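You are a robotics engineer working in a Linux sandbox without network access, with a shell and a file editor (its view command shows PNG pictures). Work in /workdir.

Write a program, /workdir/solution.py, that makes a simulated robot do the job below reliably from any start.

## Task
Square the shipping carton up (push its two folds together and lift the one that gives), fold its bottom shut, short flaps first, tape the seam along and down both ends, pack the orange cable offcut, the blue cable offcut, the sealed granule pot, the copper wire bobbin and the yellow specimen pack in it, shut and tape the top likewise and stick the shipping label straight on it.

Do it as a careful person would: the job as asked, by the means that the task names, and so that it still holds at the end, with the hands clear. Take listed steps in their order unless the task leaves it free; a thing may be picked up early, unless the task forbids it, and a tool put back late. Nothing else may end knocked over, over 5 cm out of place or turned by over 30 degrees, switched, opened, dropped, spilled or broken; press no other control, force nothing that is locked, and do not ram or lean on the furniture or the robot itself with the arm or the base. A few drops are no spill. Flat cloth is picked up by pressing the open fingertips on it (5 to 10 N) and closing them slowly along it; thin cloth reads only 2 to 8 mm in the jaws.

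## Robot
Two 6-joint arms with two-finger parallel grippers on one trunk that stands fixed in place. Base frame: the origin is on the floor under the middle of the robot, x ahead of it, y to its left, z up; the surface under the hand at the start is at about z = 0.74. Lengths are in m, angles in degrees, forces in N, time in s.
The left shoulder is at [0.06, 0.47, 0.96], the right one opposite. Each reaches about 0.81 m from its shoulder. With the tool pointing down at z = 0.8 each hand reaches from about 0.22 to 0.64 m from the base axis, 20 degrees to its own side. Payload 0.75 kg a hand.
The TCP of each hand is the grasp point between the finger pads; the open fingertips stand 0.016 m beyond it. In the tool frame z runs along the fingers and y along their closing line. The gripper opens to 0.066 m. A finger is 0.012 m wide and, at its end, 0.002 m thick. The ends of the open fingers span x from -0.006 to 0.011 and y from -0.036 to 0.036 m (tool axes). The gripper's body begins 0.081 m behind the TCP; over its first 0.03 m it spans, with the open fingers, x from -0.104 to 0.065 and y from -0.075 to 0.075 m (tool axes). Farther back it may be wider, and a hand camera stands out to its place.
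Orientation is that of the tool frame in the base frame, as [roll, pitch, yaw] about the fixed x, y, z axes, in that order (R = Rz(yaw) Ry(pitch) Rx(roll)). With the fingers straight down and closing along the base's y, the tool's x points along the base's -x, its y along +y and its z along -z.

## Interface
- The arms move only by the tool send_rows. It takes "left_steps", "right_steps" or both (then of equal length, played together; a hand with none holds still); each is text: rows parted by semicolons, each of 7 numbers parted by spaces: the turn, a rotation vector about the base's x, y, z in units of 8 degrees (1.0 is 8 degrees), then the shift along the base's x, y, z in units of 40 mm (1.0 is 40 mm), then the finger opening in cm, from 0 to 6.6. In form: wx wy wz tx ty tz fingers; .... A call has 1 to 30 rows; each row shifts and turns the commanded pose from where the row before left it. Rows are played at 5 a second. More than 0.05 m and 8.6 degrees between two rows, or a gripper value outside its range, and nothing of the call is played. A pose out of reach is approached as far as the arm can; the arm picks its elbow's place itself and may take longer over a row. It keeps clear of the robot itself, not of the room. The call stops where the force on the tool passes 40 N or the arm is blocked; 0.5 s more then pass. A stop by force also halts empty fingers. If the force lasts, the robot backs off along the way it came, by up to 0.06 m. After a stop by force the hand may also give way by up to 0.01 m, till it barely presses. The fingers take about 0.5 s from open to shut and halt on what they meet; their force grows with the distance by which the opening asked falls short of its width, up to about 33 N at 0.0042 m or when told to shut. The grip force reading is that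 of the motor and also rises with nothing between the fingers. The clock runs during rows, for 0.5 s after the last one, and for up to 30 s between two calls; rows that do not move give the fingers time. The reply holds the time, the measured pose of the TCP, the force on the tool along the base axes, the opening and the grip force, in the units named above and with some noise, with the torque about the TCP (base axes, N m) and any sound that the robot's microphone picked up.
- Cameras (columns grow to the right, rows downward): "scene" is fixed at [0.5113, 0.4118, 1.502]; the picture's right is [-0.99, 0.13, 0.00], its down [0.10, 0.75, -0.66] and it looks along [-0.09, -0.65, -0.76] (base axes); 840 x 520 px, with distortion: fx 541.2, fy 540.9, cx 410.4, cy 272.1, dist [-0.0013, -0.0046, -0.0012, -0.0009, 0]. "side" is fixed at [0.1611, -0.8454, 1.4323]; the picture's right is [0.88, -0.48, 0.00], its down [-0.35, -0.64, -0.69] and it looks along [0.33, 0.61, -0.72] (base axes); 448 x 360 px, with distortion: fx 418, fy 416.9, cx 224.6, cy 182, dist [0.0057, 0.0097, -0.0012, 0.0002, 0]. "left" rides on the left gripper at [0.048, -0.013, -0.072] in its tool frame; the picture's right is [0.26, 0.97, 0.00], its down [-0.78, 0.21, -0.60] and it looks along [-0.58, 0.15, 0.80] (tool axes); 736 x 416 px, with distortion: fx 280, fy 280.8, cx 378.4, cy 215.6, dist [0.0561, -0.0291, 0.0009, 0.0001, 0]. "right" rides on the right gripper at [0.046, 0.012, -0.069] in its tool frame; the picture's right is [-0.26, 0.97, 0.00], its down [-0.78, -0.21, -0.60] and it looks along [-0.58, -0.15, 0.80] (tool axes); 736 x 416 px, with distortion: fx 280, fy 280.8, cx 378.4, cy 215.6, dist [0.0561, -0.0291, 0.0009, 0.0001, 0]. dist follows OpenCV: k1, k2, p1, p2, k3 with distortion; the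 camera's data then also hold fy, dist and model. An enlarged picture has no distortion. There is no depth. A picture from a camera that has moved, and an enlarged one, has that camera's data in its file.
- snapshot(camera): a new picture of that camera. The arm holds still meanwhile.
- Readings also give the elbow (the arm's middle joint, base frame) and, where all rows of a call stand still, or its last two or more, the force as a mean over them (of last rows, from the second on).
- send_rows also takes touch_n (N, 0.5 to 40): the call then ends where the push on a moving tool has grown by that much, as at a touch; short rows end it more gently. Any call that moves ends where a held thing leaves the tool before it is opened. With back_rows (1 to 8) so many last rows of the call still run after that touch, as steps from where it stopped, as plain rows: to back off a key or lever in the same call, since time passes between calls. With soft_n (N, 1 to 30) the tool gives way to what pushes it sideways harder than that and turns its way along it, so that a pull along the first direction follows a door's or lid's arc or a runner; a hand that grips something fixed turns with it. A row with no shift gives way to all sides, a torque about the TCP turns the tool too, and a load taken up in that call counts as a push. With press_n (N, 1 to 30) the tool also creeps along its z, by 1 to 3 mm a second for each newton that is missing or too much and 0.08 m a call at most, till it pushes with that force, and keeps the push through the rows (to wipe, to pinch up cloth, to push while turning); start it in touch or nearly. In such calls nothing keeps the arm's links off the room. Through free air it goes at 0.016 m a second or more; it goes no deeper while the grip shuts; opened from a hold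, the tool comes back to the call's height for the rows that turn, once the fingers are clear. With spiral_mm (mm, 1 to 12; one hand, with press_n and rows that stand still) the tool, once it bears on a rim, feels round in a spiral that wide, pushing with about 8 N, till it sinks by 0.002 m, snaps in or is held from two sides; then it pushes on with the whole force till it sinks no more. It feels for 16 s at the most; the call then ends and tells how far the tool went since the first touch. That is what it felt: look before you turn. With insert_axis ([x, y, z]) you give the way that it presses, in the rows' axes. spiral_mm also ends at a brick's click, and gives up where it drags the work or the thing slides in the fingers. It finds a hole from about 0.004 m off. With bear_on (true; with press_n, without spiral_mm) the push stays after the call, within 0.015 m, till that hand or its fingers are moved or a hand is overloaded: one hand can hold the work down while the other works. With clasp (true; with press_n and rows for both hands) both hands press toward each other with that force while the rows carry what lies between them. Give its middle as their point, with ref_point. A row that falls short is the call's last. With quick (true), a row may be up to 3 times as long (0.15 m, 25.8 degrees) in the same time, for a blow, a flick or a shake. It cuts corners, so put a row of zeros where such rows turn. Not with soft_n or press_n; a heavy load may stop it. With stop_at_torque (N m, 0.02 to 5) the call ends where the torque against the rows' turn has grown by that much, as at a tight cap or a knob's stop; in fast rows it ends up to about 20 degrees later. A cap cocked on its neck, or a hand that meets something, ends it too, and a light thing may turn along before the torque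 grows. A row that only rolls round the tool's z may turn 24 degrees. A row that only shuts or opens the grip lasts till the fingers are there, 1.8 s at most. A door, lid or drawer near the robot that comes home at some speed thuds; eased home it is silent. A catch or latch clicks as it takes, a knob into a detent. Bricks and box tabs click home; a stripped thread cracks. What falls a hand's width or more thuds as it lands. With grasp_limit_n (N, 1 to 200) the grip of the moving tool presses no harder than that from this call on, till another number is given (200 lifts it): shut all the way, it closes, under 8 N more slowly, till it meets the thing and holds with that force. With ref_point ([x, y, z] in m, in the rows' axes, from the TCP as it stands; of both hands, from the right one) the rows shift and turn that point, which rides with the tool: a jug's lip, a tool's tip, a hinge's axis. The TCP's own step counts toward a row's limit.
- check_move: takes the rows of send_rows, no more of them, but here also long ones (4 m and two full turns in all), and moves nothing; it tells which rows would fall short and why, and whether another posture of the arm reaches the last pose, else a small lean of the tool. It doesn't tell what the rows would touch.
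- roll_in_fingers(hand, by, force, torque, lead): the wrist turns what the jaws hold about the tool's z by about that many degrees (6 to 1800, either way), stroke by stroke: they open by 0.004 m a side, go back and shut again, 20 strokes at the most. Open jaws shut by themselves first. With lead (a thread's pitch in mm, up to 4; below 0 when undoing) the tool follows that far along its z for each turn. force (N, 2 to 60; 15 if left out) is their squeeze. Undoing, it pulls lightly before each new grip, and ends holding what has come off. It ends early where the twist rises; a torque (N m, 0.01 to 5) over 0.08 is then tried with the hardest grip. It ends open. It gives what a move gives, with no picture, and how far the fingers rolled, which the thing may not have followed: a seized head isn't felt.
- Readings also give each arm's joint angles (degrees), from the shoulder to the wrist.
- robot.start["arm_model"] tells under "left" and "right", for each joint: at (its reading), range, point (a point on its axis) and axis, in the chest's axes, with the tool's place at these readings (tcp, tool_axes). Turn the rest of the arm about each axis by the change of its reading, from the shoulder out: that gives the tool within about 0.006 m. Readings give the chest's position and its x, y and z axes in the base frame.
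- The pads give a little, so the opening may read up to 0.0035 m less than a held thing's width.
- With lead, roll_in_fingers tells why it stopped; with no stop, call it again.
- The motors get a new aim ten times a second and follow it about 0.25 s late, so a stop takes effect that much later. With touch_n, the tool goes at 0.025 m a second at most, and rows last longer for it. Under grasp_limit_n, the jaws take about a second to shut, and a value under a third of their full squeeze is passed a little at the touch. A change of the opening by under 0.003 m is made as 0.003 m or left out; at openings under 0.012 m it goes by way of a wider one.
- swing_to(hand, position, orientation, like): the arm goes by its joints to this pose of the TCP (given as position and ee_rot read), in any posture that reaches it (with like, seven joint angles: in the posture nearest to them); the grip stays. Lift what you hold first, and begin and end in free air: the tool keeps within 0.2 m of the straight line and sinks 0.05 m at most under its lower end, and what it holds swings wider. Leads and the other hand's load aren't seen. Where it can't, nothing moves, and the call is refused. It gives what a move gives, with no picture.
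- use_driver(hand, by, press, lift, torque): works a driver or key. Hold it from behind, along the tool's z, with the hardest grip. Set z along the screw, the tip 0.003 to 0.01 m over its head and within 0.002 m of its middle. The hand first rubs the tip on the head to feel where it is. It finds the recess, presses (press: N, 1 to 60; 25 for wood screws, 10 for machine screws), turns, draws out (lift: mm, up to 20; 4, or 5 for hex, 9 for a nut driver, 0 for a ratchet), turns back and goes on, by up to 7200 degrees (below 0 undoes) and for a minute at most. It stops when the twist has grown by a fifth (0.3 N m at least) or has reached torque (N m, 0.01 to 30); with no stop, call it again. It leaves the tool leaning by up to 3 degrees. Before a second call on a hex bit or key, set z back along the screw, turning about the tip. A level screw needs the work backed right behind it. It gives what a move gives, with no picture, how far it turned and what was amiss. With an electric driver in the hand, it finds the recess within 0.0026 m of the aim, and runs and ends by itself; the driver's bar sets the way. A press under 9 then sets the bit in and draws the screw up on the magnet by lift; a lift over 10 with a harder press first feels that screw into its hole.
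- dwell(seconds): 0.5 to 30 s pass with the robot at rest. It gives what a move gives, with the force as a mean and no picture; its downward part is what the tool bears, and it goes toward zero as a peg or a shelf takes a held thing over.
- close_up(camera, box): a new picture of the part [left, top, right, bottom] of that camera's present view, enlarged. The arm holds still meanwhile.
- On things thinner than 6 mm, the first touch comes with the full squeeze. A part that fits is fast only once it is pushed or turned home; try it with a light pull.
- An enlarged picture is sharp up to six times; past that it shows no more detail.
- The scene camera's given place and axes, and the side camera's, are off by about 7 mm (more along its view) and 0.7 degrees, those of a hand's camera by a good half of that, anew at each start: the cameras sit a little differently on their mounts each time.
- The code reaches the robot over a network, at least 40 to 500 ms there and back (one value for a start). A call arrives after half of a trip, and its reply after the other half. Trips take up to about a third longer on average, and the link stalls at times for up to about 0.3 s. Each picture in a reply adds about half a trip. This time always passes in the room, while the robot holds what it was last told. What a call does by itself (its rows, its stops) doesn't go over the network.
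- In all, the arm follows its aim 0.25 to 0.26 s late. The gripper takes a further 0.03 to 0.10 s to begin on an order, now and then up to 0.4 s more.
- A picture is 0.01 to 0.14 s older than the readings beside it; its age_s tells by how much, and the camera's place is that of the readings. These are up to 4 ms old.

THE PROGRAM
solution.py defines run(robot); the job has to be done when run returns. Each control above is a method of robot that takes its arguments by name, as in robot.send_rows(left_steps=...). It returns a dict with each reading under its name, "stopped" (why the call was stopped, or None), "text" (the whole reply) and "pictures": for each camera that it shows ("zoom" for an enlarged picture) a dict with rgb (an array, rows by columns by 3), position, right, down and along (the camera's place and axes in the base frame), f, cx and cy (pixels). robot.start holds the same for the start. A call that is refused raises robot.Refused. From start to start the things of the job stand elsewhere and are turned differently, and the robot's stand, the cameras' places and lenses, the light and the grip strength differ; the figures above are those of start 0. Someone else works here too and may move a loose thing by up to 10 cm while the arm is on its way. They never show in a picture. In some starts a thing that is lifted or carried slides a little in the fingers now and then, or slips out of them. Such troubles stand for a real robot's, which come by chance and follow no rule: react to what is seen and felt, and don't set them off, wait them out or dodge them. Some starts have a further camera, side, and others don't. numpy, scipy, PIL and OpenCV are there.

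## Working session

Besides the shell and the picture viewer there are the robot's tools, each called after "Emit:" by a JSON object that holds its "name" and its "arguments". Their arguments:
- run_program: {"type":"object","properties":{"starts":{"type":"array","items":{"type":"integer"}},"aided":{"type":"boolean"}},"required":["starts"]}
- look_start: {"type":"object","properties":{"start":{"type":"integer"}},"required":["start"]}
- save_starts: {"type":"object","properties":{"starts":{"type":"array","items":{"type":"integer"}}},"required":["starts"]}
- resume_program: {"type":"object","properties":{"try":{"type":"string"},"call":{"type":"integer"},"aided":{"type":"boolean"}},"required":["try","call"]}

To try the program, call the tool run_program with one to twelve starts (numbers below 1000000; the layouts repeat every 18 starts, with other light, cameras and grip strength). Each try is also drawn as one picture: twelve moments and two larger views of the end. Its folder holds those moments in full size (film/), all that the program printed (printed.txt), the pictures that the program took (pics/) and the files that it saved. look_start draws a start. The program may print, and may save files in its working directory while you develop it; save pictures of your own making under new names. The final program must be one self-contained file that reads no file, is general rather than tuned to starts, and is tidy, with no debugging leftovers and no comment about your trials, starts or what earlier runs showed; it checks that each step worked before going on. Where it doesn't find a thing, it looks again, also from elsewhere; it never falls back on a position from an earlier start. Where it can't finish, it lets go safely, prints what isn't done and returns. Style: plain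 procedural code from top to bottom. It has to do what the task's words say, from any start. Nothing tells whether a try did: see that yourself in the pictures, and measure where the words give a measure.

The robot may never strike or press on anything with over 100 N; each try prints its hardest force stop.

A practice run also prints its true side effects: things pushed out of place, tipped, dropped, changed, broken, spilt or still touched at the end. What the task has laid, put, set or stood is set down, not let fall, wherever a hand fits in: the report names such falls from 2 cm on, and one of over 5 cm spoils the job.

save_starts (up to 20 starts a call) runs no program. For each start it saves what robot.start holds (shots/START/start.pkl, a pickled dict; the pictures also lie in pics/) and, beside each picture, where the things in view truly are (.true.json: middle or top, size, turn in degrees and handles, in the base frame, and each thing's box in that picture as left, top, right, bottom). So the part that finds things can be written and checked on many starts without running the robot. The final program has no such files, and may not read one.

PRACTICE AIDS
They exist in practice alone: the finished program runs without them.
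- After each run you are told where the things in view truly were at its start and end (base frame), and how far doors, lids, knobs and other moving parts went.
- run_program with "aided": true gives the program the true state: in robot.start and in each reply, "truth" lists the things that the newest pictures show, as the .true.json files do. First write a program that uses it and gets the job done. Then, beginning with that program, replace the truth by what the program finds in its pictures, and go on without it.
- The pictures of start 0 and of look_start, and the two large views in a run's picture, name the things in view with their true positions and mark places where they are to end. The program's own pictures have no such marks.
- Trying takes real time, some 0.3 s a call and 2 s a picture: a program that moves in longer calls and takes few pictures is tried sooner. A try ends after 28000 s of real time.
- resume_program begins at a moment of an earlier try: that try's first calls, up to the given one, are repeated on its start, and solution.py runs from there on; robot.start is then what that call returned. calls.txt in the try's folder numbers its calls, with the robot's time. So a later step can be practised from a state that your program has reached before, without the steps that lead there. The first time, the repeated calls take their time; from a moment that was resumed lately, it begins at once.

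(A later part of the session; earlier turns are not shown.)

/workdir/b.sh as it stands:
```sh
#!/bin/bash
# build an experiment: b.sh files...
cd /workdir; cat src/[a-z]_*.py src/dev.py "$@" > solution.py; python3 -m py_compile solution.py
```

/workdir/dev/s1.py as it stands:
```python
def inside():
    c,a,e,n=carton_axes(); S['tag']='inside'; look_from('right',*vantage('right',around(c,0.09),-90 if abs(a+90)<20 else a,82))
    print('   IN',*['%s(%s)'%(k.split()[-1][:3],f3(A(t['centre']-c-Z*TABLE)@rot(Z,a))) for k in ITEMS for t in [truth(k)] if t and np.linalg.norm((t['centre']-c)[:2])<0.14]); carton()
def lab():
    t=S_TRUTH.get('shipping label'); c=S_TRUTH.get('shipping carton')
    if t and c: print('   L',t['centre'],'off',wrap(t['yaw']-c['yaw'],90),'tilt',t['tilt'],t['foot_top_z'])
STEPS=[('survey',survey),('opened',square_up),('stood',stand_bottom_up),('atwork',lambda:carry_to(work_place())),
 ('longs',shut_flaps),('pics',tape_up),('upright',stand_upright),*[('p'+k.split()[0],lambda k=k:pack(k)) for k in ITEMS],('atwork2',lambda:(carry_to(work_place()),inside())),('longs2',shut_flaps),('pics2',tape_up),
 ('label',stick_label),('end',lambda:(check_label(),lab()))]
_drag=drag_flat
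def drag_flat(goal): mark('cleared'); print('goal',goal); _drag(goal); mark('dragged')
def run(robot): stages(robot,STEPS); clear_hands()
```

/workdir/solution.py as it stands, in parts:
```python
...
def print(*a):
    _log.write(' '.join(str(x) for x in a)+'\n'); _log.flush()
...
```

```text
truly, at the start (base frame, m): shipping carton middle [0.476, -0.221, 0.742], turned -99.0 degrees; orange cable offcut middle [0.349, -0.041, 0.754], turned 7.0 degrees; shipping carton inside top [0.432, -0.214, 0.828], turned -99.0 degrees; blue cable offcut middle [0.353, 0.02, 0.752], turned 5.0 degrees; sealed granule pot middle [0.468, 0.098, 0.76], turned 3.0 degrees; copper wire bobbin middle [0.467, 0.171, 0.758], turned 147.0 degrees; yellow specimen pack middle [0.343, 0.176, 0.754], turned 54.0 degrees; shipping label middle [0.567, 0.013, 0.815], turned -97.0 degrees; shipping carton front bottom flap middle [0.383, -0.206, 0.742], turned to 0.0 degrees (shut 90.0, open 0.0); shipping carton back bottom flap middle [0.357, -0.374, 0.752], turned to 0.0 degrees (shut 90.0, open 0.0); shipping carton left bottom flap middle [0.392, -0.172, 0.749], turned to 0.0 degrees (shut 90.0, open 0.0); shipping carton back wall middle [0.449, -0.389, 0.752], turned to 178.0 degrees (shut 90.0, open 0.0); shipping carton left wall middle [0.481, -0.186, 0.749], turned to 2.0 degrees (shut 90.0, open 0.0); shipping carton right bottom flap middle [0.355, -0.409, 0.745], turned to -0.0 degrees (shut 90.0, open 0.0); shipping carton right wall middle [0.444, -0.424, 0.745], turned to 2.0 degrees (shut 90.0, open 0.0); shipping carton front top flap middle [0.568, -0.235, 0.742], turned to 0.0 degrees (shut 90.0, open 0.0)
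truly, at the end (base frame, m): shipping carton middle [0.476, -0.221, 0.742], turned -99.0 degrees; orange cable offcut middle [0.349, -0.041, 0.754], turned 7.0 degrees; shipping carton inside top [0.432, -0.214, 0.828], turned -99.0 degrees; blue cable offcut middle [0.353, 0.02, 0.752], turned 5.0 degrees; sealed granule pot middle [0.468, 0.098, 0.76], turned 3.0 degrees; copper wire bobbin middle [0.467, 0.171, 0.758], turned 147.0 degrees; yellow specimen pack middle [0.343, 0.176, 0.754], turned 54.0 degrees; shipping label middle [0.567, 0.013, 0.815], turned -97.0 degrees; shipping carton front bottom flap middle [0.383, -0.206, 0.742], turned to 0.0 degrees (shut 90.0, open 0.0); shipping carton back bottom flap middle [0.357, -0.374, 0.752], turned to 0.0 degrees (shut 90.0, open 0.0); shipping carton left bottom flap middle [0.392, -0.172, 0.749], turned to 0.0 degrees (shut 90.0, open 0.0); shipping carton back wall middle [0.449, -0.389, 0.752], turned to 178.0 degrees (shut 90.0, open 0.0); shipping carton left wall middle [0.481, -0.186, 0.749], turned to 2.0 degrees (shut 90.0, open 0.0); shipping carton right bottom flap middle [0.355, -0.409, 0.745], turned to -0.0 degrees (shut 90.0, open 0.0); shipping carton right wall middle [0.444, -0.424, 0.745], turned to 2.0 degrees (shut 90.0, open 0.0); shipping carton front top flap middle [0.568, -0.235, 0.742], turned to 0.0 degrees (shut 90.0, open 0.0)
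truly, parts that move: shipping carton front bottom flap turns from 90 (shut) to 0 (open) degrees: 0 at the start, 0 to 0 on the way, 0 at the end; shipping carton back bottom flap turns from 90 (shut) to 0 (open) degrees: 0 at the start, 0 to 0 on the way, 0 at the end; shipping carton left bottom flap turns from 90 (shut) to 0 (open) degrees: 0 at the start, 0 to 0 on the way, 0 at the end; shipping carton back wall turns from 90 (shut) to 0 (open) degrees: 178 at the start, 178 to 178 on the way, 178 at the end; shipping carton left wall turns from 90 (shut) to 0 (open) degrees: 2 at the start, 2 to 2 on the way, 2 at the end; shipping carton right bottom flap turns from 90 (shut) to 0 (open) degrees: -0 at the start, -0 to -0 on the way, -0 at the end; shipping carton right wall turns from 90 (shut) to 0 (open) degrees: 2 at the start, 2 to 2 on the way, 2 at the end; shipping carton front top flap turns from 90 (shut) to 0 (open) degrees: 0 at the start, 0 to 0 on the way, 0 at the end
Traceback (most recent call last):
  File "solution.py", line 2137, in run
    stages(robot,STEPS); clear_hands()
                 ^^^^^
NameError: name 'STEPS' is not defined. Did you mean: 'ITEMS'?

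start 237: the program crashed; ended at 0 s after 0 calls; force stops 0; side effects: none; picture: runs/123_start237/film.png
truly, at the start (base frame, m): shipping carton middle [0.362, -0.08, 0.742], turned -89.0 degrees; orange cable offcut middle [0.452, 0.087, 0.754], turned 176.0 degrees; shipping carton inside top [0.317, -0.08, 0.828], turned -89.0 degrees; blue cable offcut middle [0.359, 0.176, 0.752], turned 23.0 degrees; sealed granule pot middle [0.311, 0.283, 0.76], turned 16.0 degrees; copper wire bobbin middle [0.636, 0.252, 0.758], turned 179.0 degrees; yellow specimen pack middle [0.434, 0.341, 0.754], turned 131.0 degrees; shipping label middle [0.594, 0.145, 0.815], turned -104.0 degrees; shipping carton left wall middle [0.362, -0.045, 0.749], turned to 2.0 degrees (shut 90.0, open 0.0); shipping carton left bottom flap middle [0.272, -0.046, 0.749], turned to 0.0 degrees (shut 90.0, open 0.0); shipping carton front bottom flap middle [0.268, -0.081, 0.742], turned to 0.0 degrees (shut 90.0, open 0.0); shipping carton back wall middle [0.364, -0.25, 0.752], turned to 178.0 degrees (shut 90.0, open 0.0); shipping carton left top flap middle [0.452, -0.044, 0.749], turned to 0.0 degrees (shut 90.0, open 0.0); shipping carton front top flap middle [0.456, -0.079, 0.742], turned to 0.0 degrees (shut 90.0, open 0.0); shipping carton back bottom flap middle [0.27, -0.251, 0.752], turned to 0.0 degrees (shut 90.0, open 0.0); shipping carton back top flap middle [0.457, -0.249, 0.752], turned to 0.0 degrees (shut 90.0, open 0.0)
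truly, at the end (base frame, m): shipping carton middle [0.362, -0.08, 0.742], turned -89.0 degrees; orange cable offcut middle [0.452, 0.087, 0.754], turned 176.0 degrees; shipping carton inside top [0.317, -0.08, 0.828], turned -89.0 degrees; blue cable offcut middle [0.359, 0.176, 0.752], turned 23.0 degrees; sealed granule pot middle [0.311, 0.283, 0.76], turned 16.0 degrees; copper wire bobbin middle [0.636, 0.252, 0.758], turned 179.0 degrees; yellow specimen pack middle [0.434, 0.341, 0.754], turned 131.0 degrees; shipping label middle [0.594, 0.145, 0.815], turned -104.0 degrees; shipping carton left wall middle [0.362, -0.045, 0.749], turned to 2.0 degrees (shut 90.0, open 0.0); shipping carton left bottom flap middle [0.272, -0.046, 0.749], turned to 0.0 degrees (shut 90.0, open 0.0); shipping carton front bottom flap middle [0.268, -0.081, 0.742], turned to 0.0 degrees (shut 90.0, open 0.0); shipping carton back wall middle [0.364, -0.25, 0.752], turned to 178.0 degrees (shut 90.0, open 0.0); shipping carton left top flap middle [0.452, -0.044, 0.749], turned to 0.0 degrees (shut 90.0, open 0.0); shipping carton front top flap middle [0.456, -0.079, 0.742], turned to 0.0 degrees (shut 90.0, open 0.0); shipping carton back bottom flap middle [0.27, -0.251, 0.752], turned to 0.0 degrees (shut 90.0, open 0.0); shipping carton back top flap middle [0.457, -0.249, 0.752], turned to 0.0 degrees (shut 90.0, open 0.0)
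truly, parts that move: shipping carton left wall turns from 90 (shut) to 0 (open) degrees: 2 at the start, 2 to 2 on the way, 2 at the end; shipping carton left bottom flap turns from 90 (shut) to 0 (open) degrees: 0 at the start, 0 to 0 on the way, 0 at the end; shipping carton front bottom flap turns from 90 (shut) to 0 (open) degrees: 0 at the start, 0 to 0 on the way, 0 at the end; shipping carton back wall turns from 90 (shut) to 0 (open) degrees: 178 at the start, 178 to 178 on the way, 178 at the end; shipping carton left top flap turns from 90 (shut) to 0 (open) degrees: 0 at the start, 0 to 0 on the way, 0 at the end; shipping carton front top flap turns from 90 (shut) to 0 (open) degrees: 0 at the start, 0 to 0 on the way, 0 at the end; shipping carton back bottom flap turns from 90 (shut) to 0 (open) degrees: 0 at the start, 0 to 0 on the way, 0 at the end; shipping carton back top flap turns from 90 (shut) to 0 (open) degrees: 0 at the start, 0 to 0 on the way, 0 at the end
Traceback (most recent call last):
  File "solution.py", line 2137, in run
    stages(robot,STEPS); clear_hands()
                 ^^^^^
NameError: name 'STEPS' is not defined. Did you mean: 'ITEMS'?

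start 241: the program crashed; ended at 0 s after 0 calls; force stops 0; side effects: none; picture: runs/123_start241/film.png
truly, at the start (base frame, m): shipping carton middle [0.439, -0.29, 0.742], turned -89.0 degrees; orange cable offcut middle [0.369, 0.113, 0.754], turned -89.0 degrees; shipping carton inside top [0.395, -0.291, 0.828], turned -89.0 degrees; blue cable offcut middle [0.449, -0.012, 0.752], turned -10.0 degrees; sealed granule pot middle [0.495, 0.064, 0.76], turned 109.0 degrees; copper wire bobbin middle [0.409, -0.092, 0.758], turned 73.0 degrees; yellow specimen pack middle [0.644, 0.076, 0.754], turned 4.0 degrees; shipping label middle [0.599, -0.072, 0.815], turned -92.0 degrees; shipping carton front bottom flap middle [0.345, -0.291, 0.742], turned to 0.0 degrees (shut 90.0, open 0.0); shipping carton left bottom flap middle [0.349, -0.256, 0.749], turned to 0.0 degrees (shut 90.0, open 0.0); shipping carton back bottom flap middle [0.347, -0.461, 0.752], turned to 0.0 degrees (shut 90.0, open 0.0); shipping carton left wall middle [0.439, -0.255, 0.749], turned to 2.0 degrees (shut 90.0, open 0.0); shipping carton back wall middle [0.441, -0.46, 0.752], turned to 178.0 degrees (shut 90.0, open 0.0); shipping carton right bottom flap middle [0.352, -0.496, 0.745], turned to -0.0 degrees (shut 90.0, open 0.0); shipping carton right wall middle [0.442, -0.495, 0.745], turned to 2.0 degrees (shut 90.0, open 0.0); shipping carton left top flap middle [0.529, -0.254, 0.749], turned to 0.0 degrees (shut 90.0, open 0.0)
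truly, at the end (base frame, m): shipping carton middle [0.439, -0.29, 0.742], turned -89.0 degrees; orange cable offcut middle [0.369, 0.113, 0.754], turned -89.0 degrees; shipping carton inside top [0.395, -0.291, 0.828], turned -89.0 degrees; blue cable offcut middle [0.449, -0.012, 0.752], turned -10.0 degrees; sealed granule pot middle [0.495, 0.064, 0.76], turned 109.0 degrees; copper wire bobbin middle [0.409, -0.092, 0.758], turned 73.0 degrees; yellow specimen pack middle [0.644, 0.076, 0.754], turned 4.0 degrees; shipping label middle [0.599, -0.072, 0.815], turned -92.0 degrees; shipping carton front bottom flap middle [0.345, -0.291, 0.742], turned to 0.0 degrees (shut 90.0, open 0.0); shipping carton left bottom flap middle [0.349, -0.256, 0.749], turned to 0.0 degrees (shut 90.0, open 0.0); shipping carton back bottom flap middle [0.347, -0.461, 0.752], turned to 0.0 degrees (shut 90.0, open 0.0); shipping carton left wall middle [0.439, -0.255, 0.749], turned to 2.0 degrees (shut 90.0, open 0.0); shipping carton back wall middle [0.441, -0.46, 0.752], turned to 178.0 degrees (shut 90.0, open 0.0); shipping carton right bottom flap middle [0.352, -0.496, 0.745], turned to -0.0 degrees (shut 90.0, open 0.0); shipping carton right wall middle [0.442, -0.495, 0.745], turned to 2.0 degrees (shut 90.0, open 0.0); shipping carton left top flap middle [0.529, -0.254, 0.749], turned to 0.0 degrees (shut 90.0, open 0.0)
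truly, parts that move: shipping carton front bottom flap turns from 90 (shut) to 0 (open) degrees: 0 at the start, 0 to 0 on the way, 0 at the end; shipping carton left bottom flap turns from 90 (shut) to 0 (open) degrees: 0 at the start, 0 to 0 on the way, 0 at the end; shipping carton back bottom flap turns from 90 (shut) to 0 (open) degrees: 0 at the start, 0 to 0 on the way, 0 at the end; shipping carton left wall turns from 90 (shut) to 0 (open) degrees: 2 at the start, 2 to 2 on the way, 2 at the end; shipping carton back wall turns from 90 (shut) to 0 (open) degrees: 178 at the start, 178 to 178 on the way, 178 at the end; shipping carton right bottom flap turns from 90 (shut) to 0 (open) degrees: -0 at the start, -0 to -0 on the way, -0 at the end; shipping carton right wall turns from 90 (shut) to 0 (open) degrees: 2 at the start, 2 to 2 on the way, 2 at the end; shipping carton left top flap turns from 90 (shut) to 0 (open) degrees: 0 at the start, 0 to 0 on the way, 0 at the end
Traceback (most recent call last):
  File "solution.py", line 2137, in run
    stages(robot,STEPS); clear_hands()
                 ^^^^^
NameError: name 'STEPS' is not defined. Did you mean: 'ITEMS'?

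start 242: the program crashed; ended at 0 s after 0 calls; force stops 0; side effects: none; picture: runs/123_start242/film.png
truly, at the start (base frame, m): orange cable offcut middle [0.353, -0.02, 0.754], turned 29.0 degrees; shipping carton inside top [0.382, -0.28, 0.828], turned -70.0 degrees; blue cable offcut middle [0.502, 0.194, 0.752], turned 162.0 degrees; sealed granule pot middle [0.309, 0.091, 0.76], turned 156.0 degrees; copper wire bobbin middle [0.39, 0.097, 0.758], turned -88.0 degrees; yellow specimen pack middle [0.547, 0.108, 0.754], turned -70.0 degrees; shipping label middle [0.556, -0.01, 0.815], turned -91.0 degrees; spindle tube middle [0.5, 0.75, 0.788], turned -90.0 degrees; shipping carton left bottom flap middle [0.328, -0.262, 0.749], turned to 0.0 degrees (shut 90.0, open 0.0); shipping carton left wall middle [0.412, -0.231, 0.749], turned to 2.0 degrees (shut 90.0, open 0.0); shipping carton front bottom flap middle [0.336, -0.296, 0.742], turned to 0.0 degrees (shut 90.0, open 0.0); drum stave middle [0.461, 0.833, 0.792], turned 180.0 degrees; drum stave middle [0.503, 0.833, 0.792], turned 180.0 degrees; shipping carton left top flap middle [0.497, -0.2, 0.749], turned to 0.0 degrees (shut 90.0, open 0.0); shipping carton front top flap middle [0.512, -0.232, 0.742], turned to 0.0 degrees (shut 90.0, open 0.0); drum stave middle [0.545, 0.833, 0.792], turned 180.0 degrees
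truly, at the end (base frame, m): orange cable offcut middle [0.353, -0.02, 0.754], turned 29.0 degrees; shipping carton inside top [0.382, -0.28, 0.828], turned -70.0 degrees; blue cable offcut middle [0.502, 0.194, 0.752], turned 162.0 degrees; sealed granule pot middle [0.309, 0.091, 0.76], turned 156.0 degrees; copper wire bobbin middle [0.39, 0.097, 0.758], turned -88.0 degrees; yellow specimen pack middle [0.547, 0.108, 0.754], turned -70.0 degrees; shipping label middle [0.556, -0.01, 0.815], turned -91.0 degrees; spindle tube middle [0.5, 0.75, 0.788], turned -90.0 degrees; shipping carton left bottom flap middle [0.328, -0.262, 0.749], turned to 0.0 degrees (shut 90.0, open 0.0); shipping carton left wall middle [0.412, -0.231, 0.749], turned to 2.0 degrees (shut 90.0, open 0.0); shipping carton front bottom flap middle [0.336, -0.296, 0.742], turned to 0.0 degrees (shut 90.0, open 0.0); drum stave middle [0.461, 0.833, 0.792], turned 180.0 degrees; drum stave middle [0.503, 0.833, 0.792], turned 180.0 degrees; shipping carton left top flap middle [0.497, -0.2, 0.749], turned to 0.0 degrees (shut 90.0, open 0.0); shipping carton front top flap middle [0.512, -0.232, 0.742], turned to 0.0 degrees (shut 90.0, open 0.0); drum stave middle [0.545, 0.833, 0.792], turned 180.0 degrees
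truly, parts that move: shipping carton left bottom flap turns from 90 (shut) to 0 (open) degrees: 0 at the start, 0 to 0 on the way, 0 at the end; shipping carton left wall turns from 90 (shut) to 0 (open) degrees: 2 at the start, 2 to 2 on the way, 2 at the end; shipping carton front bottom flap turns from 90 (shut) to 0 (open) degrees: 0 at the start, 0 to 0 on the way, 0 at the end; shipping carton left top flap turns from 90 (shut) to 0 (open) degrees: 0 at the start, 0 to 0 on the way, 0 at the end; shipping carton front top flap turns from 90 (shut) to 0 (open) degrees: 0 at the start, 0 to 0 on the way, 0 at the end
Traceback (most recent call last):
  File "solution.py", line 2137, in run
    stages(robot,STEPS); clear_hands()
                 ^^^^^
NameError: name 'STEPS' is not defined. Did you mean: 'ITEMS'?
```

```bash
cd /workdir; ./b.sh dev/s1.py dev/s8.py; python - <<'EOF'
import json,pickle,os,builtins,symtable
os.chdir('/tmp')
src=open('/workdir/solution.py').read()
g={}; exec(src,g)
def walk(t):
    for s in t.get_symbols():
        if s.is_global() and s.is_referenced() and s.get_name() not in g and not hasattr(builtins,s.get_name()): builtins.print('UNDEFINED',s.get_name(),t.get_name())
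    for c in t.get_children(): walk(c)
walk(symtable.symtable(src,'s','exec'))
class R:
    Refused=RuntimeError
    def send_rows(s,**k): raise SystemExit('reached send_rows')
r=R(); r.start=pickle.load(open('/workdir/shots/4/start.pkl','rb')); r.start['truth']=json.load(open('/workdir/shots/4/pics/000_scene.true.json'))['things']
try: g['run'](r)
except SystemExit as e: builtins.print(e, g['FAULT'])
EOF
cat /tmp/log.txt
```

```text
UNDEFINED box top
UNDEFINED k top
reached send_rows {'orange cable offcut': ('slide', 0.035), 'sealed granule pot': ('drop', 1)}
layout 4
```

Emit:
{"name": "run_program", "arguments": {"starts": [221,230,193,238,240,243,234,235,236,237,241,242], "aided": true}}

```text
start 221: the program ran to its end; ended at 1484 s after 600 calls; force stops 0; side effects: none; picture: runs/124_start221/film.png
truly, at the start (base frame, m): shipping carton middle [0.432, -0.089, 0.742], turned -94.0 degrees; orange cable offcut middle [0.364, 0.096, 0.754], turned -3.0 degrees; shipping carton inside top [0.388, -0.086, 0.828], turned -94.0 degrees; blue cable offcut middle [0.255, 0.135, 0.752], turned -87.0 degrees; sealed granule pot middle [0.334, 0.379, 0.76], turned -25.0 degrees; copper wire bobbin middle [0.379, 0.257, 0.758], turned -136.0 degrees; yellow specimen pack middle [0.446, 0.182, 0.754], turned 84.0 degrees; shipping label middle [0.559, 0.157, 0.815], turned -98.0 degrees; shipping carton left bottom flap middle [0.345, -0.048, 0.749], turned to 0.0 degrees (shut 90.0, open 0.0); shipping carton front bottom flap middle [0.339, -0.082, 0.742], turned to 0.0 degrees (shut 90.0, open 0.0); label feeder middle [0.585, 0.154, 0.777], turned -98.0 degrees; shipping carton left wall middle [0.435, -0.054, 0.749], turned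 to 2.0 degrees (shut 90.0, open 0.0); shipping carton back bottom flap middle [0.326, -0.252, 0.752], turned to 0.0 degrees (shut 90.0, open 0.0); shipping carton back wall middle [0.42, -0.259, 0.752], turned to 178.0 degrees (shut 90.0, open 0.0); shipping carton right bottom flap middle [0.327, -0.287, 0.745], turned to -0.0 degrees (shut 90.0, open 0.0); shipping carton left top flap middle [0.525, -0.061, 0.749], turned to 0.0 degrees (shut 90.0, open 0.0)
truly, at the end (base frame, m): shipping carton middle [0.41, -0.096, 0.792], turned -49.0 degrees; orange cable offcut middle [0.367, -0.103, 0.761], turned -48.0 degrees; shipping carton inside top [0.344, -0.153, 0.748], turned -49.0 degrees; blue cable offcut middle [0.292, -0.173, 0.759], turned 131.0 degrees; sealed granule pot middle [0.348, -0.16, 0.763], turned -138.0 degrees; copper wire bobbin middle [0.349, -0.157, 0.801], turned -152.0 degrees; yellow specimen pack middle [0.293, -0.104, 0.761], turned -138.0 degrees; shipping label middle [0.358, -0.104, 0.845], turned -140.0 degrees; red tape gun middle [0.499, -0.484, 0.769], turned 8.0 degrees; shipping carton right top flap middle [0.396, -0.214, 0.839], turned to 90.8 degrees (shut 90.0, open 0.0); shipping carton back top flap middle [0.313, -0.184, 0.843], turned to 89.9 degrees (shut 90.0, open 0.0); shipping carton back wall middle [0.28, -0.212, 0.792], turned to 91.0 degrees (shut 90.0, open 0.0); shipping carton right wall middle [0.424, -0.246, 0.792], turned to 89.0 degrees (shut 90.0, open 0.0)
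truly, parts that move: shipping carton left bottom flap turns from 90 (shut) to 0 (open) degrees: 0 at the start, -29 to 144.4 on the way, 89.7 at the end; shipping carton front bottom flap turns from 90 (shut) to 0 (open) degrees: 0 at the start, 0 to 90.4 on the way, 90 at the end; shipping carton left wall turns from 90 (shut) to 0 (open) degrees: 2 at the start, 2 to 135 on the way, 89 at the end; shipping carton back bottom flap turns from 90 (shut) to 0 (open) degrees: 0 at the start, 0 to 90.4 on the way, 90 at the end; shipping carton back wall turns from 90 (shut) to 0 (open) degrees: 178 at the start, 45 to 178 on the way, 91 at the end; shipping carton right bottom flap turns from 90 (shut) to 0 (open) degrees: -0 at the start, -31.4 to 149.1 on the way, 89.7 at the end; shipping carton left top flap turns from 90 (shut) to 0 (open) degrees: 0 at the start, -27.7 to 137.1 on the way, 90.1 at the end; shipping carton right wall turns from 90 (shut) to 0 (open) degrees: 2 at the start, 2 to 135 on the way, 89 at the end

start 230: the program ran to its end; ended at 1543 s after 616 calls; force stops 0; side effects: none; picture: runs/124_start230/film.png
truly, at the start (base frame, m): shipping carton middle [0.44, -0.215, 0.742], turned -90.0 degrees; orange cable offcut middle [0.375, -0.04, 0.754], turned 0.0 degrees; shipping carton inside top [0.395, -0.215, 0.828], turned -90.0 degrees; blue cable offcut middle [0.375, 0.02, 0.752], turned 0.0 degrees; sealed granule pot middle [0.378, 0.122, 0.76], turned 159.0 degrees; copper wire bobbin middle [0.504, 0.208, 0.758], turned 161.0 degrees; yellow specimen pack middle [0.51, 0.115, 0.754], turned -90.0 degrees; shipping label middle [0.56, 0.0, 0.815], turned -90.0 degrees; shipping carton left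 bottom flap middle [0.35, -0.18, 0.749], turned to 0.0 degrees (shut 90.0, open 0.0); shipping carton front bottom flap middle [0.346, -0.215, 0.742], turned to 0.0 degrees (shut 90.0, open 0.0); shipping carton left wall middle [0.44, -0.18, 0.749], turned to 2.0 degrees (shut 90.0, open 0.0); shipping carton left top flap middle [0.53, -0.18, 0.749], turned to 0.0 degrees (shut 90.0, open 0.0); shipping carton back bottom flap middle [0.346, -0.385, 0.752], turned to 0.0 degrees (shut 90.0, open 0.0); shipping carton front top flap middle [0.534, -0.215, 0.742], turned to 0.0 degrees (shut 90.0, open 0.0); shipping carton back wall middle [0.44, -0.385, 0.752], turned to 178.0 degrees (shut 90.0, open 0.0); shipping carton right bottom flap middle [0.35, -0.42, 0.745], turned to -0.0 degrees (shut 90.0, open 0.0)
truly, at the end (base frame, m): shipping carton middle [0.44, -0.107, 0.792], turned -49.0 degrees; orange cable offcut middle [0.394, -0.115, 0.76], turned 131.0 degrees; shipping carton inside top [0.375, -0.164, 0.748], turned -49.0 degrees; blue cable offcut middle [0.317, -0.183, 0.759], turned -51.0 degrees; sealed granule pot middle [0.374, -0.172, 0.763], turned 52.0 degrees; copper wire bobbin middle [0.376, -0.171, 0.801], turned 54.0 degrees; yellow specimen pack middle [0.327, -0.116, 0.761], turned -138.0 degrees; shipping label middle [0.392, -0.118, 0.845], turned -140.0 degrees; red tape gun middle [0.458, -0.633, 0.769], turned 12.0 degrees; shipping carton back top flap middle [0.342, -0.193, 0.843], turned to 89.9 degrees (shut 90.0, open 0.0); shipping carton right top flap middle [0.426, -0.224, 0.839], turned to 90.5 degrees (shut 90.0, open 0.0); shipping carton back wall middle [0.309, -0.221, 0.792], turned to 90.3 degrees (shut 90.0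, open 0.0)
truly, parts that move: shipping carton left bottom flap turns from 90 (shut) to 0 (open) degrees: 0 at the start, -27.9 to 144.3 on the way, 89.7 at the end; shipping carton front bottom flap turns from 90 (shut) to 0 (open) degrees: 0 at the start, 0 to 90.3 on the way, 90 at the end; shipping carton left wall turns from 90 (shut) to 0 (open) degrees: 2 at the start, 2 to 135 on the way, 89.7 at the end; shipping carton left top flap turns from 90 (shut) to 0 (open) degrees: 0 at the start, -25.7 to 137.3 on the way, 90.1 at the end; shipping carton back bottom flap turns from 90 (shut) to 0 (open) degrees: 0 at the start, 0 to 90.3 on the way, 90 at the end; shipping carton front top flap turns from 90 (shut) to 0 (open) degrees: 0 at the start, -1.7 to 90.3 on the way, 90.3 at the end; shipping carton back wall turns from 90 (shut) to 0 (open) degrees: 178 at the start, 45 to 178 on the way, 90.3 at the end; shipping carton right bottom flap turns from 90 (shut) to 0 (open) degrees: -0 at the start, -34.4 to 148.3 on the way, 89.7 at the end

start 193: the program ran to its end; ended at 1484 s after 597 calls; force stops 0; side effects: none; picture: runs/124_start193/film.png
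truly, at the start (base frame, m): shipping carton middle [0.252, -0.233, 0.742], turned -84.0 degrees; orange cable offcut middle [0.283, -0.049, 0.754], turned 163.0 degrees; shipping carton inside top [0.208, -0.237, 0.828], turned -84.0 degrees; blue cable offcut middle [0.274, 0.023, 0.752], turned -3.0 degrees; sealed granule pot middle [0.345, 0.084, 0.76], turned -93.0 degrees; copper wire bobbin middle [0.372, 0.156, 0.758], turned 124.0 degrees; yellow specimen pack middle [0.521, 0.168, 0.754], turned 126.0 degrees; shipping label middle [0.481, 0.005, 0.815], turned -105.0 degrees; label feeder middle [0.506, -0.001, 0.777], turned -105.0 degrees; shipping carton back top flap middle [0.362, -0.393, 0.752], turned to 0.0 degrees (shut 90.0, open 0.0); shipping carton front top flap middle [0.346, -0.224, 0.742], turned to 0.0 degrees (shut 90.0, open 0.0); shipping carton left top flap middle [0.338, -0.189, 0.749], turned to 0.0 degrees (shut 90.0, open 0.0); shipping carton back wall middle [0.269, -0.402, 0.752], turned to 178.0 degrees (shut 90.0, open 0.0); shipping carton left wall middle [0.249, -0.198, 0.749], turned to 2.0 degrees (shut 90.0, open 0.0); shipping carton right top flap middle [0.362, -0.428, 0.745], turned to -0.0 degrees (shut 90.0, open 0.0); shipping carton back bottom flap middle [0.175, -0.411, 0.752], turned to 0.0 degrees (shut 90.0, open 0.0)
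truly, at the end (base frame, m): shipping carton middle [0.393, -0.148, 0.792], turned -62.0 degrees; orange cable offcut middle [0.343, -0.145, 0.761], turned 118.0 degrees; shipping carton inside top [0.316, -0.189, 0.748], turned -62.0 degrees; blue cable offcut middle [0.259, -0.193, 0.759], turned -63.0 degrees; sealed granule pot middle [0.312, -0.192, 0.763], turned 142.0 degrees; copper wire bobbin middle [0.316, -0.192, 0.801], turned -2.0 degrees; shipping label middle [0.34, -0.147, 0.845], turned -154.0 degrees; red tape gun middle [0.406, -0.669, 0.769], turned -10.0 degrees; shipping carton right top flap middle [0.353, -0.259, 0.838], turned to 91.6 degrees (shut 90.0, open 0.0); shipping carton right wall middle [0.374, -0.297, 0.792], turned to 89.6 degrees (shut 90.0, open 0.0); shipping carton back top flap middle [0.278, -0.21, 0.843], turned to 89.9 degrees (shut 90.0, open 0.0); shipping carton back wall middle [0.24, -0.231, 0.792], turned to 90.4 degrees (shut 90.0, open 0.0)
truly, parts that move: shipping carton back top flap turns from 90 (shut) to 0 (open) degrees: 0 at the start, -6.5 to 90.4 on the way, 89.9 at the end; shipping carton front top flap turns from 90 (shut) to 0 (open) degrees: 0 at the start, -1 to 90.4 on the way, 90.4 at the end; shipping carton left top flap turns from 90 (shut) to 0 (open) degrees: 0 at the start, -26.1 to 137 on the way, 90.5 at the end; shipping carton back wall turns from 90 (shut) to 0 (open) degrees: 178 at the start, 45 to 178 on the way, 90.4 at the end; shipping carton left wall turns from 90 (shut) to 0 (open) degrees: 2 at the start, 2 to 135 on the way, 89.6 at the end; shipping carton right top flap turns from 90 (shut) to 0 (open) degrees: -0 at the start, -28.1 to 150.2 on the way, 91.6 at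 the end; shipping carton back bottom flap turns from 90 (shut) to 0 (open) degrees: 0 at the start, 0 to 90.3 on the way, 90 at the end; shipping carton front bottom flap turns from 90 (shut) to 0 (open) degrees: 0 at the start, 0 to 90.3 on the way, 90 at the end

start 238: the program ran to its end; ended at 1402 s after 606 calls; force stops 0; side effects: ship pot was dropped, not set down; sealed granule pot was let fall 21 cm into its place; picture: runs/124_start238/film.png
truly, at the start (base frame, m): shipping carton middle [0.389, -0.189, 0.742], turned -69.0 degrees; orange cable offcut middle [0.416, 0.021, 0.754], turned 178.0 degrees; shipping carton inside top [0.347, -0.205, 0.828], turned -69.0 degrees; blue cable offcut middle [0.347, 0.099, 0.752], turned -3.0 degrees; sealed granule pot middle [0.447, 0.284, 0.76], turned -5.0 degrees; copper wire bobbin middle [0.384, 0.203, 0.758], turned -173.0 degrees; yellow specimen pack middle [0.263, 0.245, 0.754], turned 167.0 degrees; shipping label middle [0.552, 0.039, 0.815], turned -86.0 degrees; shipping carton left wall middle [0.376, -0.156, 0.749], turned to 2.0 degrees (shut 90.0, open 0.0); shipping carton back wall middle [0.45, -0.347, 0.752], turned to 178.0 degrees (shut 90.0, open 0.0); shipping carton front top flap middle [0.477, -0.155, 0.742], turned to 0.0 degrees (shut 90.0, open 0.0); shipping carton left top flap middle [0.46, -0.124, 0.749], turned to 0.0 degrees (shut 90.0, open 0.0); shipping carton back top flap middle [0.538, -0.314, 0.752], turned to 0.0 degrees (shut 90.0, open 0.0); shipping carton front bottom flap middle [0.301, -0.223, 0.742], turned to 0.0 degrees (shut 90.0, open 0.0); shipping carton left bottom flap middle [0.292, -0.188, 0.749], turned to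 0.0 degrees (shut 90.0, open 0.0); shipping carton right wall middle [0.463, -0.38, 0.745], turned to 2.0 degrees (shut 90.0, open 0.0)
truly, at the end (base frame, m): shipping carton middle [0.423, -0.102, 0.792], turned -51.0 degrees; orange cable offcut middle [0.398, -0.135, 0.761], turned -50.0 degrees; shipping carton inside top [0.355, -0.156, 0.748], turned -51.0 degrees; blue cable offcut middle [0.297, -0.164, 0.759], turned -50.0 degrees; sealed granule pot middle [0.359, -0.145, 0.764], turned -122.0 degrees; copper wire bobbin middle [0.351, -0.16, 0.801], turned 102.0 degrees; yellow specimen pack middle [0.306, -0.103, 0.761], turned -142.0 degrees; shipping label middle [0.373, -0.111, 0.845], turned -143.0 degrees; red tape gun middle [0.488, -0.58, 0.769], turned -6.0 degrees; shipping carton right top flap middle [0.405, -0.218, 0.839], turned to 90.1 degrees (shut 90.0, open 0.0); shipping carton back top flap middle [0.322, -0.184, 0.843], turned to 89.9 degrees (shut 90.0, open 0.0); shipping carton back wall middle [0.288, -0.211, 0.792], turned to 90.3 degrees (shut 90.0, open 0.0)
truly, parts that move: shipping carton left wall turns from 90 (shut) to 0 (open) degrees: 2 at the start, 2 to 135 on the way, 89.7 at the end; shipping carton back wall turns from 90 (shut) to 0 (open) degrees: 178 at the start, 45 to 178 on the way, 90.3 at the end; shipping carton front top flap turns from 90 (shut) to 0 (open) degrees: 0 at the start, -2.6 to 90.3 on the way, 90.3 at the end; shipping carton left top flap turns from 90 (shut) to 0 (open) degrees: 0 at the start, -28.3 to 137.2 on the way, 90 at the end; shipping carton back top flap turns from 90 (shut) to 0 (open) degrees: 0 at the start, -6.8 to 90.3 on the way, 89.9 at the end; shipping carton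 front bottom flap turns from 90 (shut) to 0 (open) degrees: 0 at the start, 0 to 90.3 on the way, 90 at the end; shipping carton left bottom flap turns from 90 (shut) to 0 (open) degrees: 0 at the start, -27.3 to 144.7 on the way, 89.7 at the end; shipping carton right wall turns from 90 (shut) to 0 (open) degrees: 2 at the start, 2 to 135 on the way, 89.7 at the end

start 240: the program ran to its end; ended at 893 s after 370 calls; force stops 0; side effects: ship blue was dropped, not set down; blue cable offcut was let fall 21 cm into its place; picture: runs/124_start240/film.png
truly, at the start (base frame, m): shipping carton middle [0.44, -0.115, 0.742], turned -90.0 degrees; orange cable offcut middle [0.373, 0.044, 0.754], turned 6.0 degrees; shipping carton inside top [0.395, -0.115, 0.828], turned -90.0 degrees; blue cable offcut middle [0.484, 0.292, 0.752], turned 167.0 degrees; sealed granule pot middle [0.31, 0.147, 0.76], turned -115.0 degrees; copper wire bobbin middle [0.416, 0.216, 0.758], turned 125.0 degrees; yellow specimen pack middle [0.455, 0.121, 0.754], turned -104.0 degrees; shipping label middle [0.56, 0.1, 0.815], turned -90.0 degrees; shipping carton front bottom flap middle [0.346, -0.115, 0.742], turned to 0.0 degrees (shut 90.0, open 0.0); shipping carton left bottom flap middle [0.35, -0.08, 0.749], turned to 0.0 degrees (shut 90.0, open 0.0); shipping carton left wall middle [0.44, -0.08, 0.749], turned to 2.0 degrees (shut 90.0, open 0.0); shipping carton back bottom flap middle [0.346, -0.285, 0.752], turned to 0.0 degrees (shut 90.0, open 0.0); shipping carton back wall middle [0.44, -0.285, 0.752], turned to 178.0 degrees (shut 90.0, open 0.0); shipping carton right bottom flap middle [0.35, -0.32, 0.745], turned to -0.0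 degrees (shut 90.0, open 0.0); shipping carton right wall middle [0.44, -0.32, 0.745], turned to 2.0 degrees (shut 90.0, open 0.0); shipping carton front top flap middle [0.534, -0.115, 0.742], turned to 0.0 degrees (shut 90.0, open 0.0)
truly, at the end (base frame, m): shipping carton middle [0.465, -0.221, 0.792], turned -89.0 degrees; orange cable offcut middle [0.429, -0.197, 0.761], turned 91.0 degrees; shipping carton inside top [0.378, -0.222, 0.748], turned -89.0 degrees; blue cable offcut middle [0.338, -0.012, 0.751], turned 89.0 degrees; sealed granule pot middle [0.339, 0.294, 0.76], turned -114.0 degrees; copper wire bobbin middle [0.416, 0.216, 0.758], turned 125.0 degrees; yellow specimen pack middle [0.362, 0.38, 0.754], turned -104.0 degrees; shipping label middle [0.56, 0.1, 0.815], turned -90.0 degrees; shipping carton right top flap middle [0.38, -0.345, 0.882], turned to 0.0 degrees (shut 90.0, open 0.0); shipping carton right wall middle [0.38, -0.345, 0.792], turned to 89.5 degrees (shut 90.0, open 0.0); shipping carton back top flap middle [0.292, -0.225, 0.886], turned to 0.6 degrees (shut 90.0, open 0.0); red tape gun middle [0.464, -0.532, 0.769], turned 11.0 degrees; shipping carton front top flap middle [0.465, -0.221, 0.886], turned to -0.5 degrees (shut 90.0, open 0.0); shipping carton right bottom flap middle [0.379, -0.301, 0.745], turned to 89.8 degrees (shut 90.0, open 0.0); shipping carton back wall middle [0.291, -0.225, 0.792], turned to 90.5 degrees (shut 90.0, open 0.0)
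truly, parts that move: shipping carton front bottom flap turns from 90 (shut) to 0 (open) degrees: 0 at the start, 0 to 90.3 on the way, 90.1 at the end; shipping carton left bottom flap turns from 90 (shut) to 0 (open) degrees: 0 at the start, -25.8 to 143.4 on the way, 89.8 at the end; shipping carton left wall turns from 90 (shut) to 0 (open) degrees: 2 at the start, 2 to 135 on the way, 89.5 at the end; shipping carton back bottom flap turns from 90 (shut) to 0 (open) degrees: 0 at the start, 0 to 90.3 on the way, 90 at the end; shipping carton back wall turns from 90 (shut) to 0 (open) degrees: 178 at the start, 45 to 178 on the way, 90.5 at the end; shipping carton right bottom flap turns from 90 (shut) to 0 (open) degrees: -0 at the start, -33.6 to 147.8 on the way, 89.8 at the end; shipping carton right wall turns from 90 (shut) to 0 (open) degrees: 2 at the start, 2 to 135 on the way, 89.5 at the end; shipping carton front top flap turns from 90 (shut) to 0 (open) degrees: 0 at the start, -2.7 to 1.4 on the way, -0.5 at the end

start 243: the program ran to its end; ended at 1299 s after 563 calls; force stops 4, the hardest at 54 N; side effects: ship pot is still touched; ship orange was dropped, not set down; ship pot was dropped, not set down; orange cable offcut was let fall 21 cm into its place; sealed granule pot was let fall 18 cm into its place; picture: runs/124_start243/film.png
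truly, at the start (base frame, m): shipping carton middle [0.42, -0.266, 0.742], turned -82.0 degrees; orange cable offcut middle [0.316, -0.094, 0.754], turned 11.0 degrees; shipping carton inside top [0.376, -0.272, 0.828], turned -82.0 degrees; blue cable offcut middle [0.381, 0.009, 0.752], turned -168.0 degrees; sealed granule pot middle [0.254, 0.07, 0.76], turned 144.0 degrees; copper wire bobbin middle [0.339, 0.16, 0.758], turned -112.0 degrees; yellow specimen pack middle [0.46, 0.145, 0.754], turned -30.0 degrees; shipping label middle [0.531, -0.001, 0.815], turned -116.0 degrees; shipping carton back bottom flap middle [0.35, -0.447, 0.752], turned to 0.0 degrees (shut 90.0, open 0.0); shipping carton back wall middle [0.443, -0.435, 0.752], turned to 178.0 degrees (shut 90.0, open 0.0); shipping carton front bottom flap middle [0.327, -0.279, 0.742], turned to 0.0 degrees (shut 90.0, open 0.0); shipping carton left bottom flap middle [0.326, -0.243, 0.749], turned to 0.0 degrees (shut 90.0, open 0.0); shipping carton left wall middle [0.416, -0.231, 0.749], turned to 2.0 degrees (shut 90.0, open 0.0); shipping carton right bottom flap middle [0.358, -0.481, 0.745], turned to -0.0 degrees (shut 90.0, open 0.0); shipping carton right wall middle [0.447, -0.47, 0.745], turned to 2.0 degrees (shut 90.0, open 0.0); shipping carton back top flap middle [0.536, -0.422, 0.752], turned to 0.0 degrees (shut 90.0, open 0.0)
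truly, at the end (base frame, m): shipping carton middle [0.461, -0.216, 0.792], turned -91.0 degrees; orange cable offcut middle [0.387, -0.184, 0.761], turned -91.0 degrees; shipping carton inside top [0.374, -0.215, 0.748], turned -91.0 degrees; blue cable offcut middle [0.326, -0.187, 0.759], turned 87.0 degrees; sealed granule pot middle [0.196, -0.097, 0.76], turned -126.0 degrees; copper wire bobbin middle [0.339, 0.16, 0.758], turned -112.0 degrees; yellow specimen pack middle [0.46, 0.145, 0.754], turned -30.0 degrees; shipping label middle [0.531, -0.001, 0.815], turned -116.0 degrees; shipping carton right top flap middle [0.373, -0.336, 0.882], turned to 0.0 degrees (shut 90.0, open 0.0); shipping carton right wall middle [0.373, -0.336, 0.792], turned to 90.3 degrees (shut 90.0, open 0.0); red tape gun middle [0.436, -0.667, 0.769], turned -12.0 degrees; shipping carton back top flap middle [0.288, -0.213, 0.886], turned to 1.4 degrees (shut 90.0, open 0.0); shipping carton front top flap middle [0.462, -0.216, 0.886], turned to -1.4 degrees (shut 90.0, open 0.0); shipping carton right bottom flap middle [0.373, -0.293, 0.745], turned to 89.7 degrees (shut 90.0, open 0.0); shipping carton back wall middle [0.287, -0.213, 0.792], turned to 89.7 degrees (shut 90.0, open 0.0)
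truly, parts that move: shipping carton back bottom flap turns from 90 (shut) to 0 (open) degrees: 0 at the start, 0 to 90.3 on the way, 90 at the end; shipping carton back wall turns from 90 (shut) to 0 (open) degrees: 178 at the start, 45 to 178 on the way, 89.7 at the end; shipping carton front bottom flap turns from 90 (shut) to 0 (open) degrees: 0 at the start, 0 to 90.3 on the way, 90 at the end; shipping carton left bottom flap turns from 90 (shut) to 0 (open) degrees: 0 at the start, -29.4 to 143.1 on the way, 89.7 at the end; shipping carton left wall turns from 90 (shut) to 0 (open) degrees: 2 at the start, 2 to 135 on the way, 90.3 at the end; shipping carton right bottom flap turns from 90 (shut) to 0 (open) degrees: -0 at the start, -31.9 to 148.3 on the way, 89.7 at the end; shipping carton right wall turns from 90 (shut) to 0 (open) degrees: 2 at the start, 2 to 135 on the way, 90.3 at the end; shipping carton back top flap turns from 90 (shut) to 0 (open) degrees: 0 at the start, -3.6 to 1.7 on the way, 1.4 at the end

start 234: the program ran to its end; ended at 1609 s after 608 calls; force stops 0; side effects: none; picture: runs/124_start234/film.png
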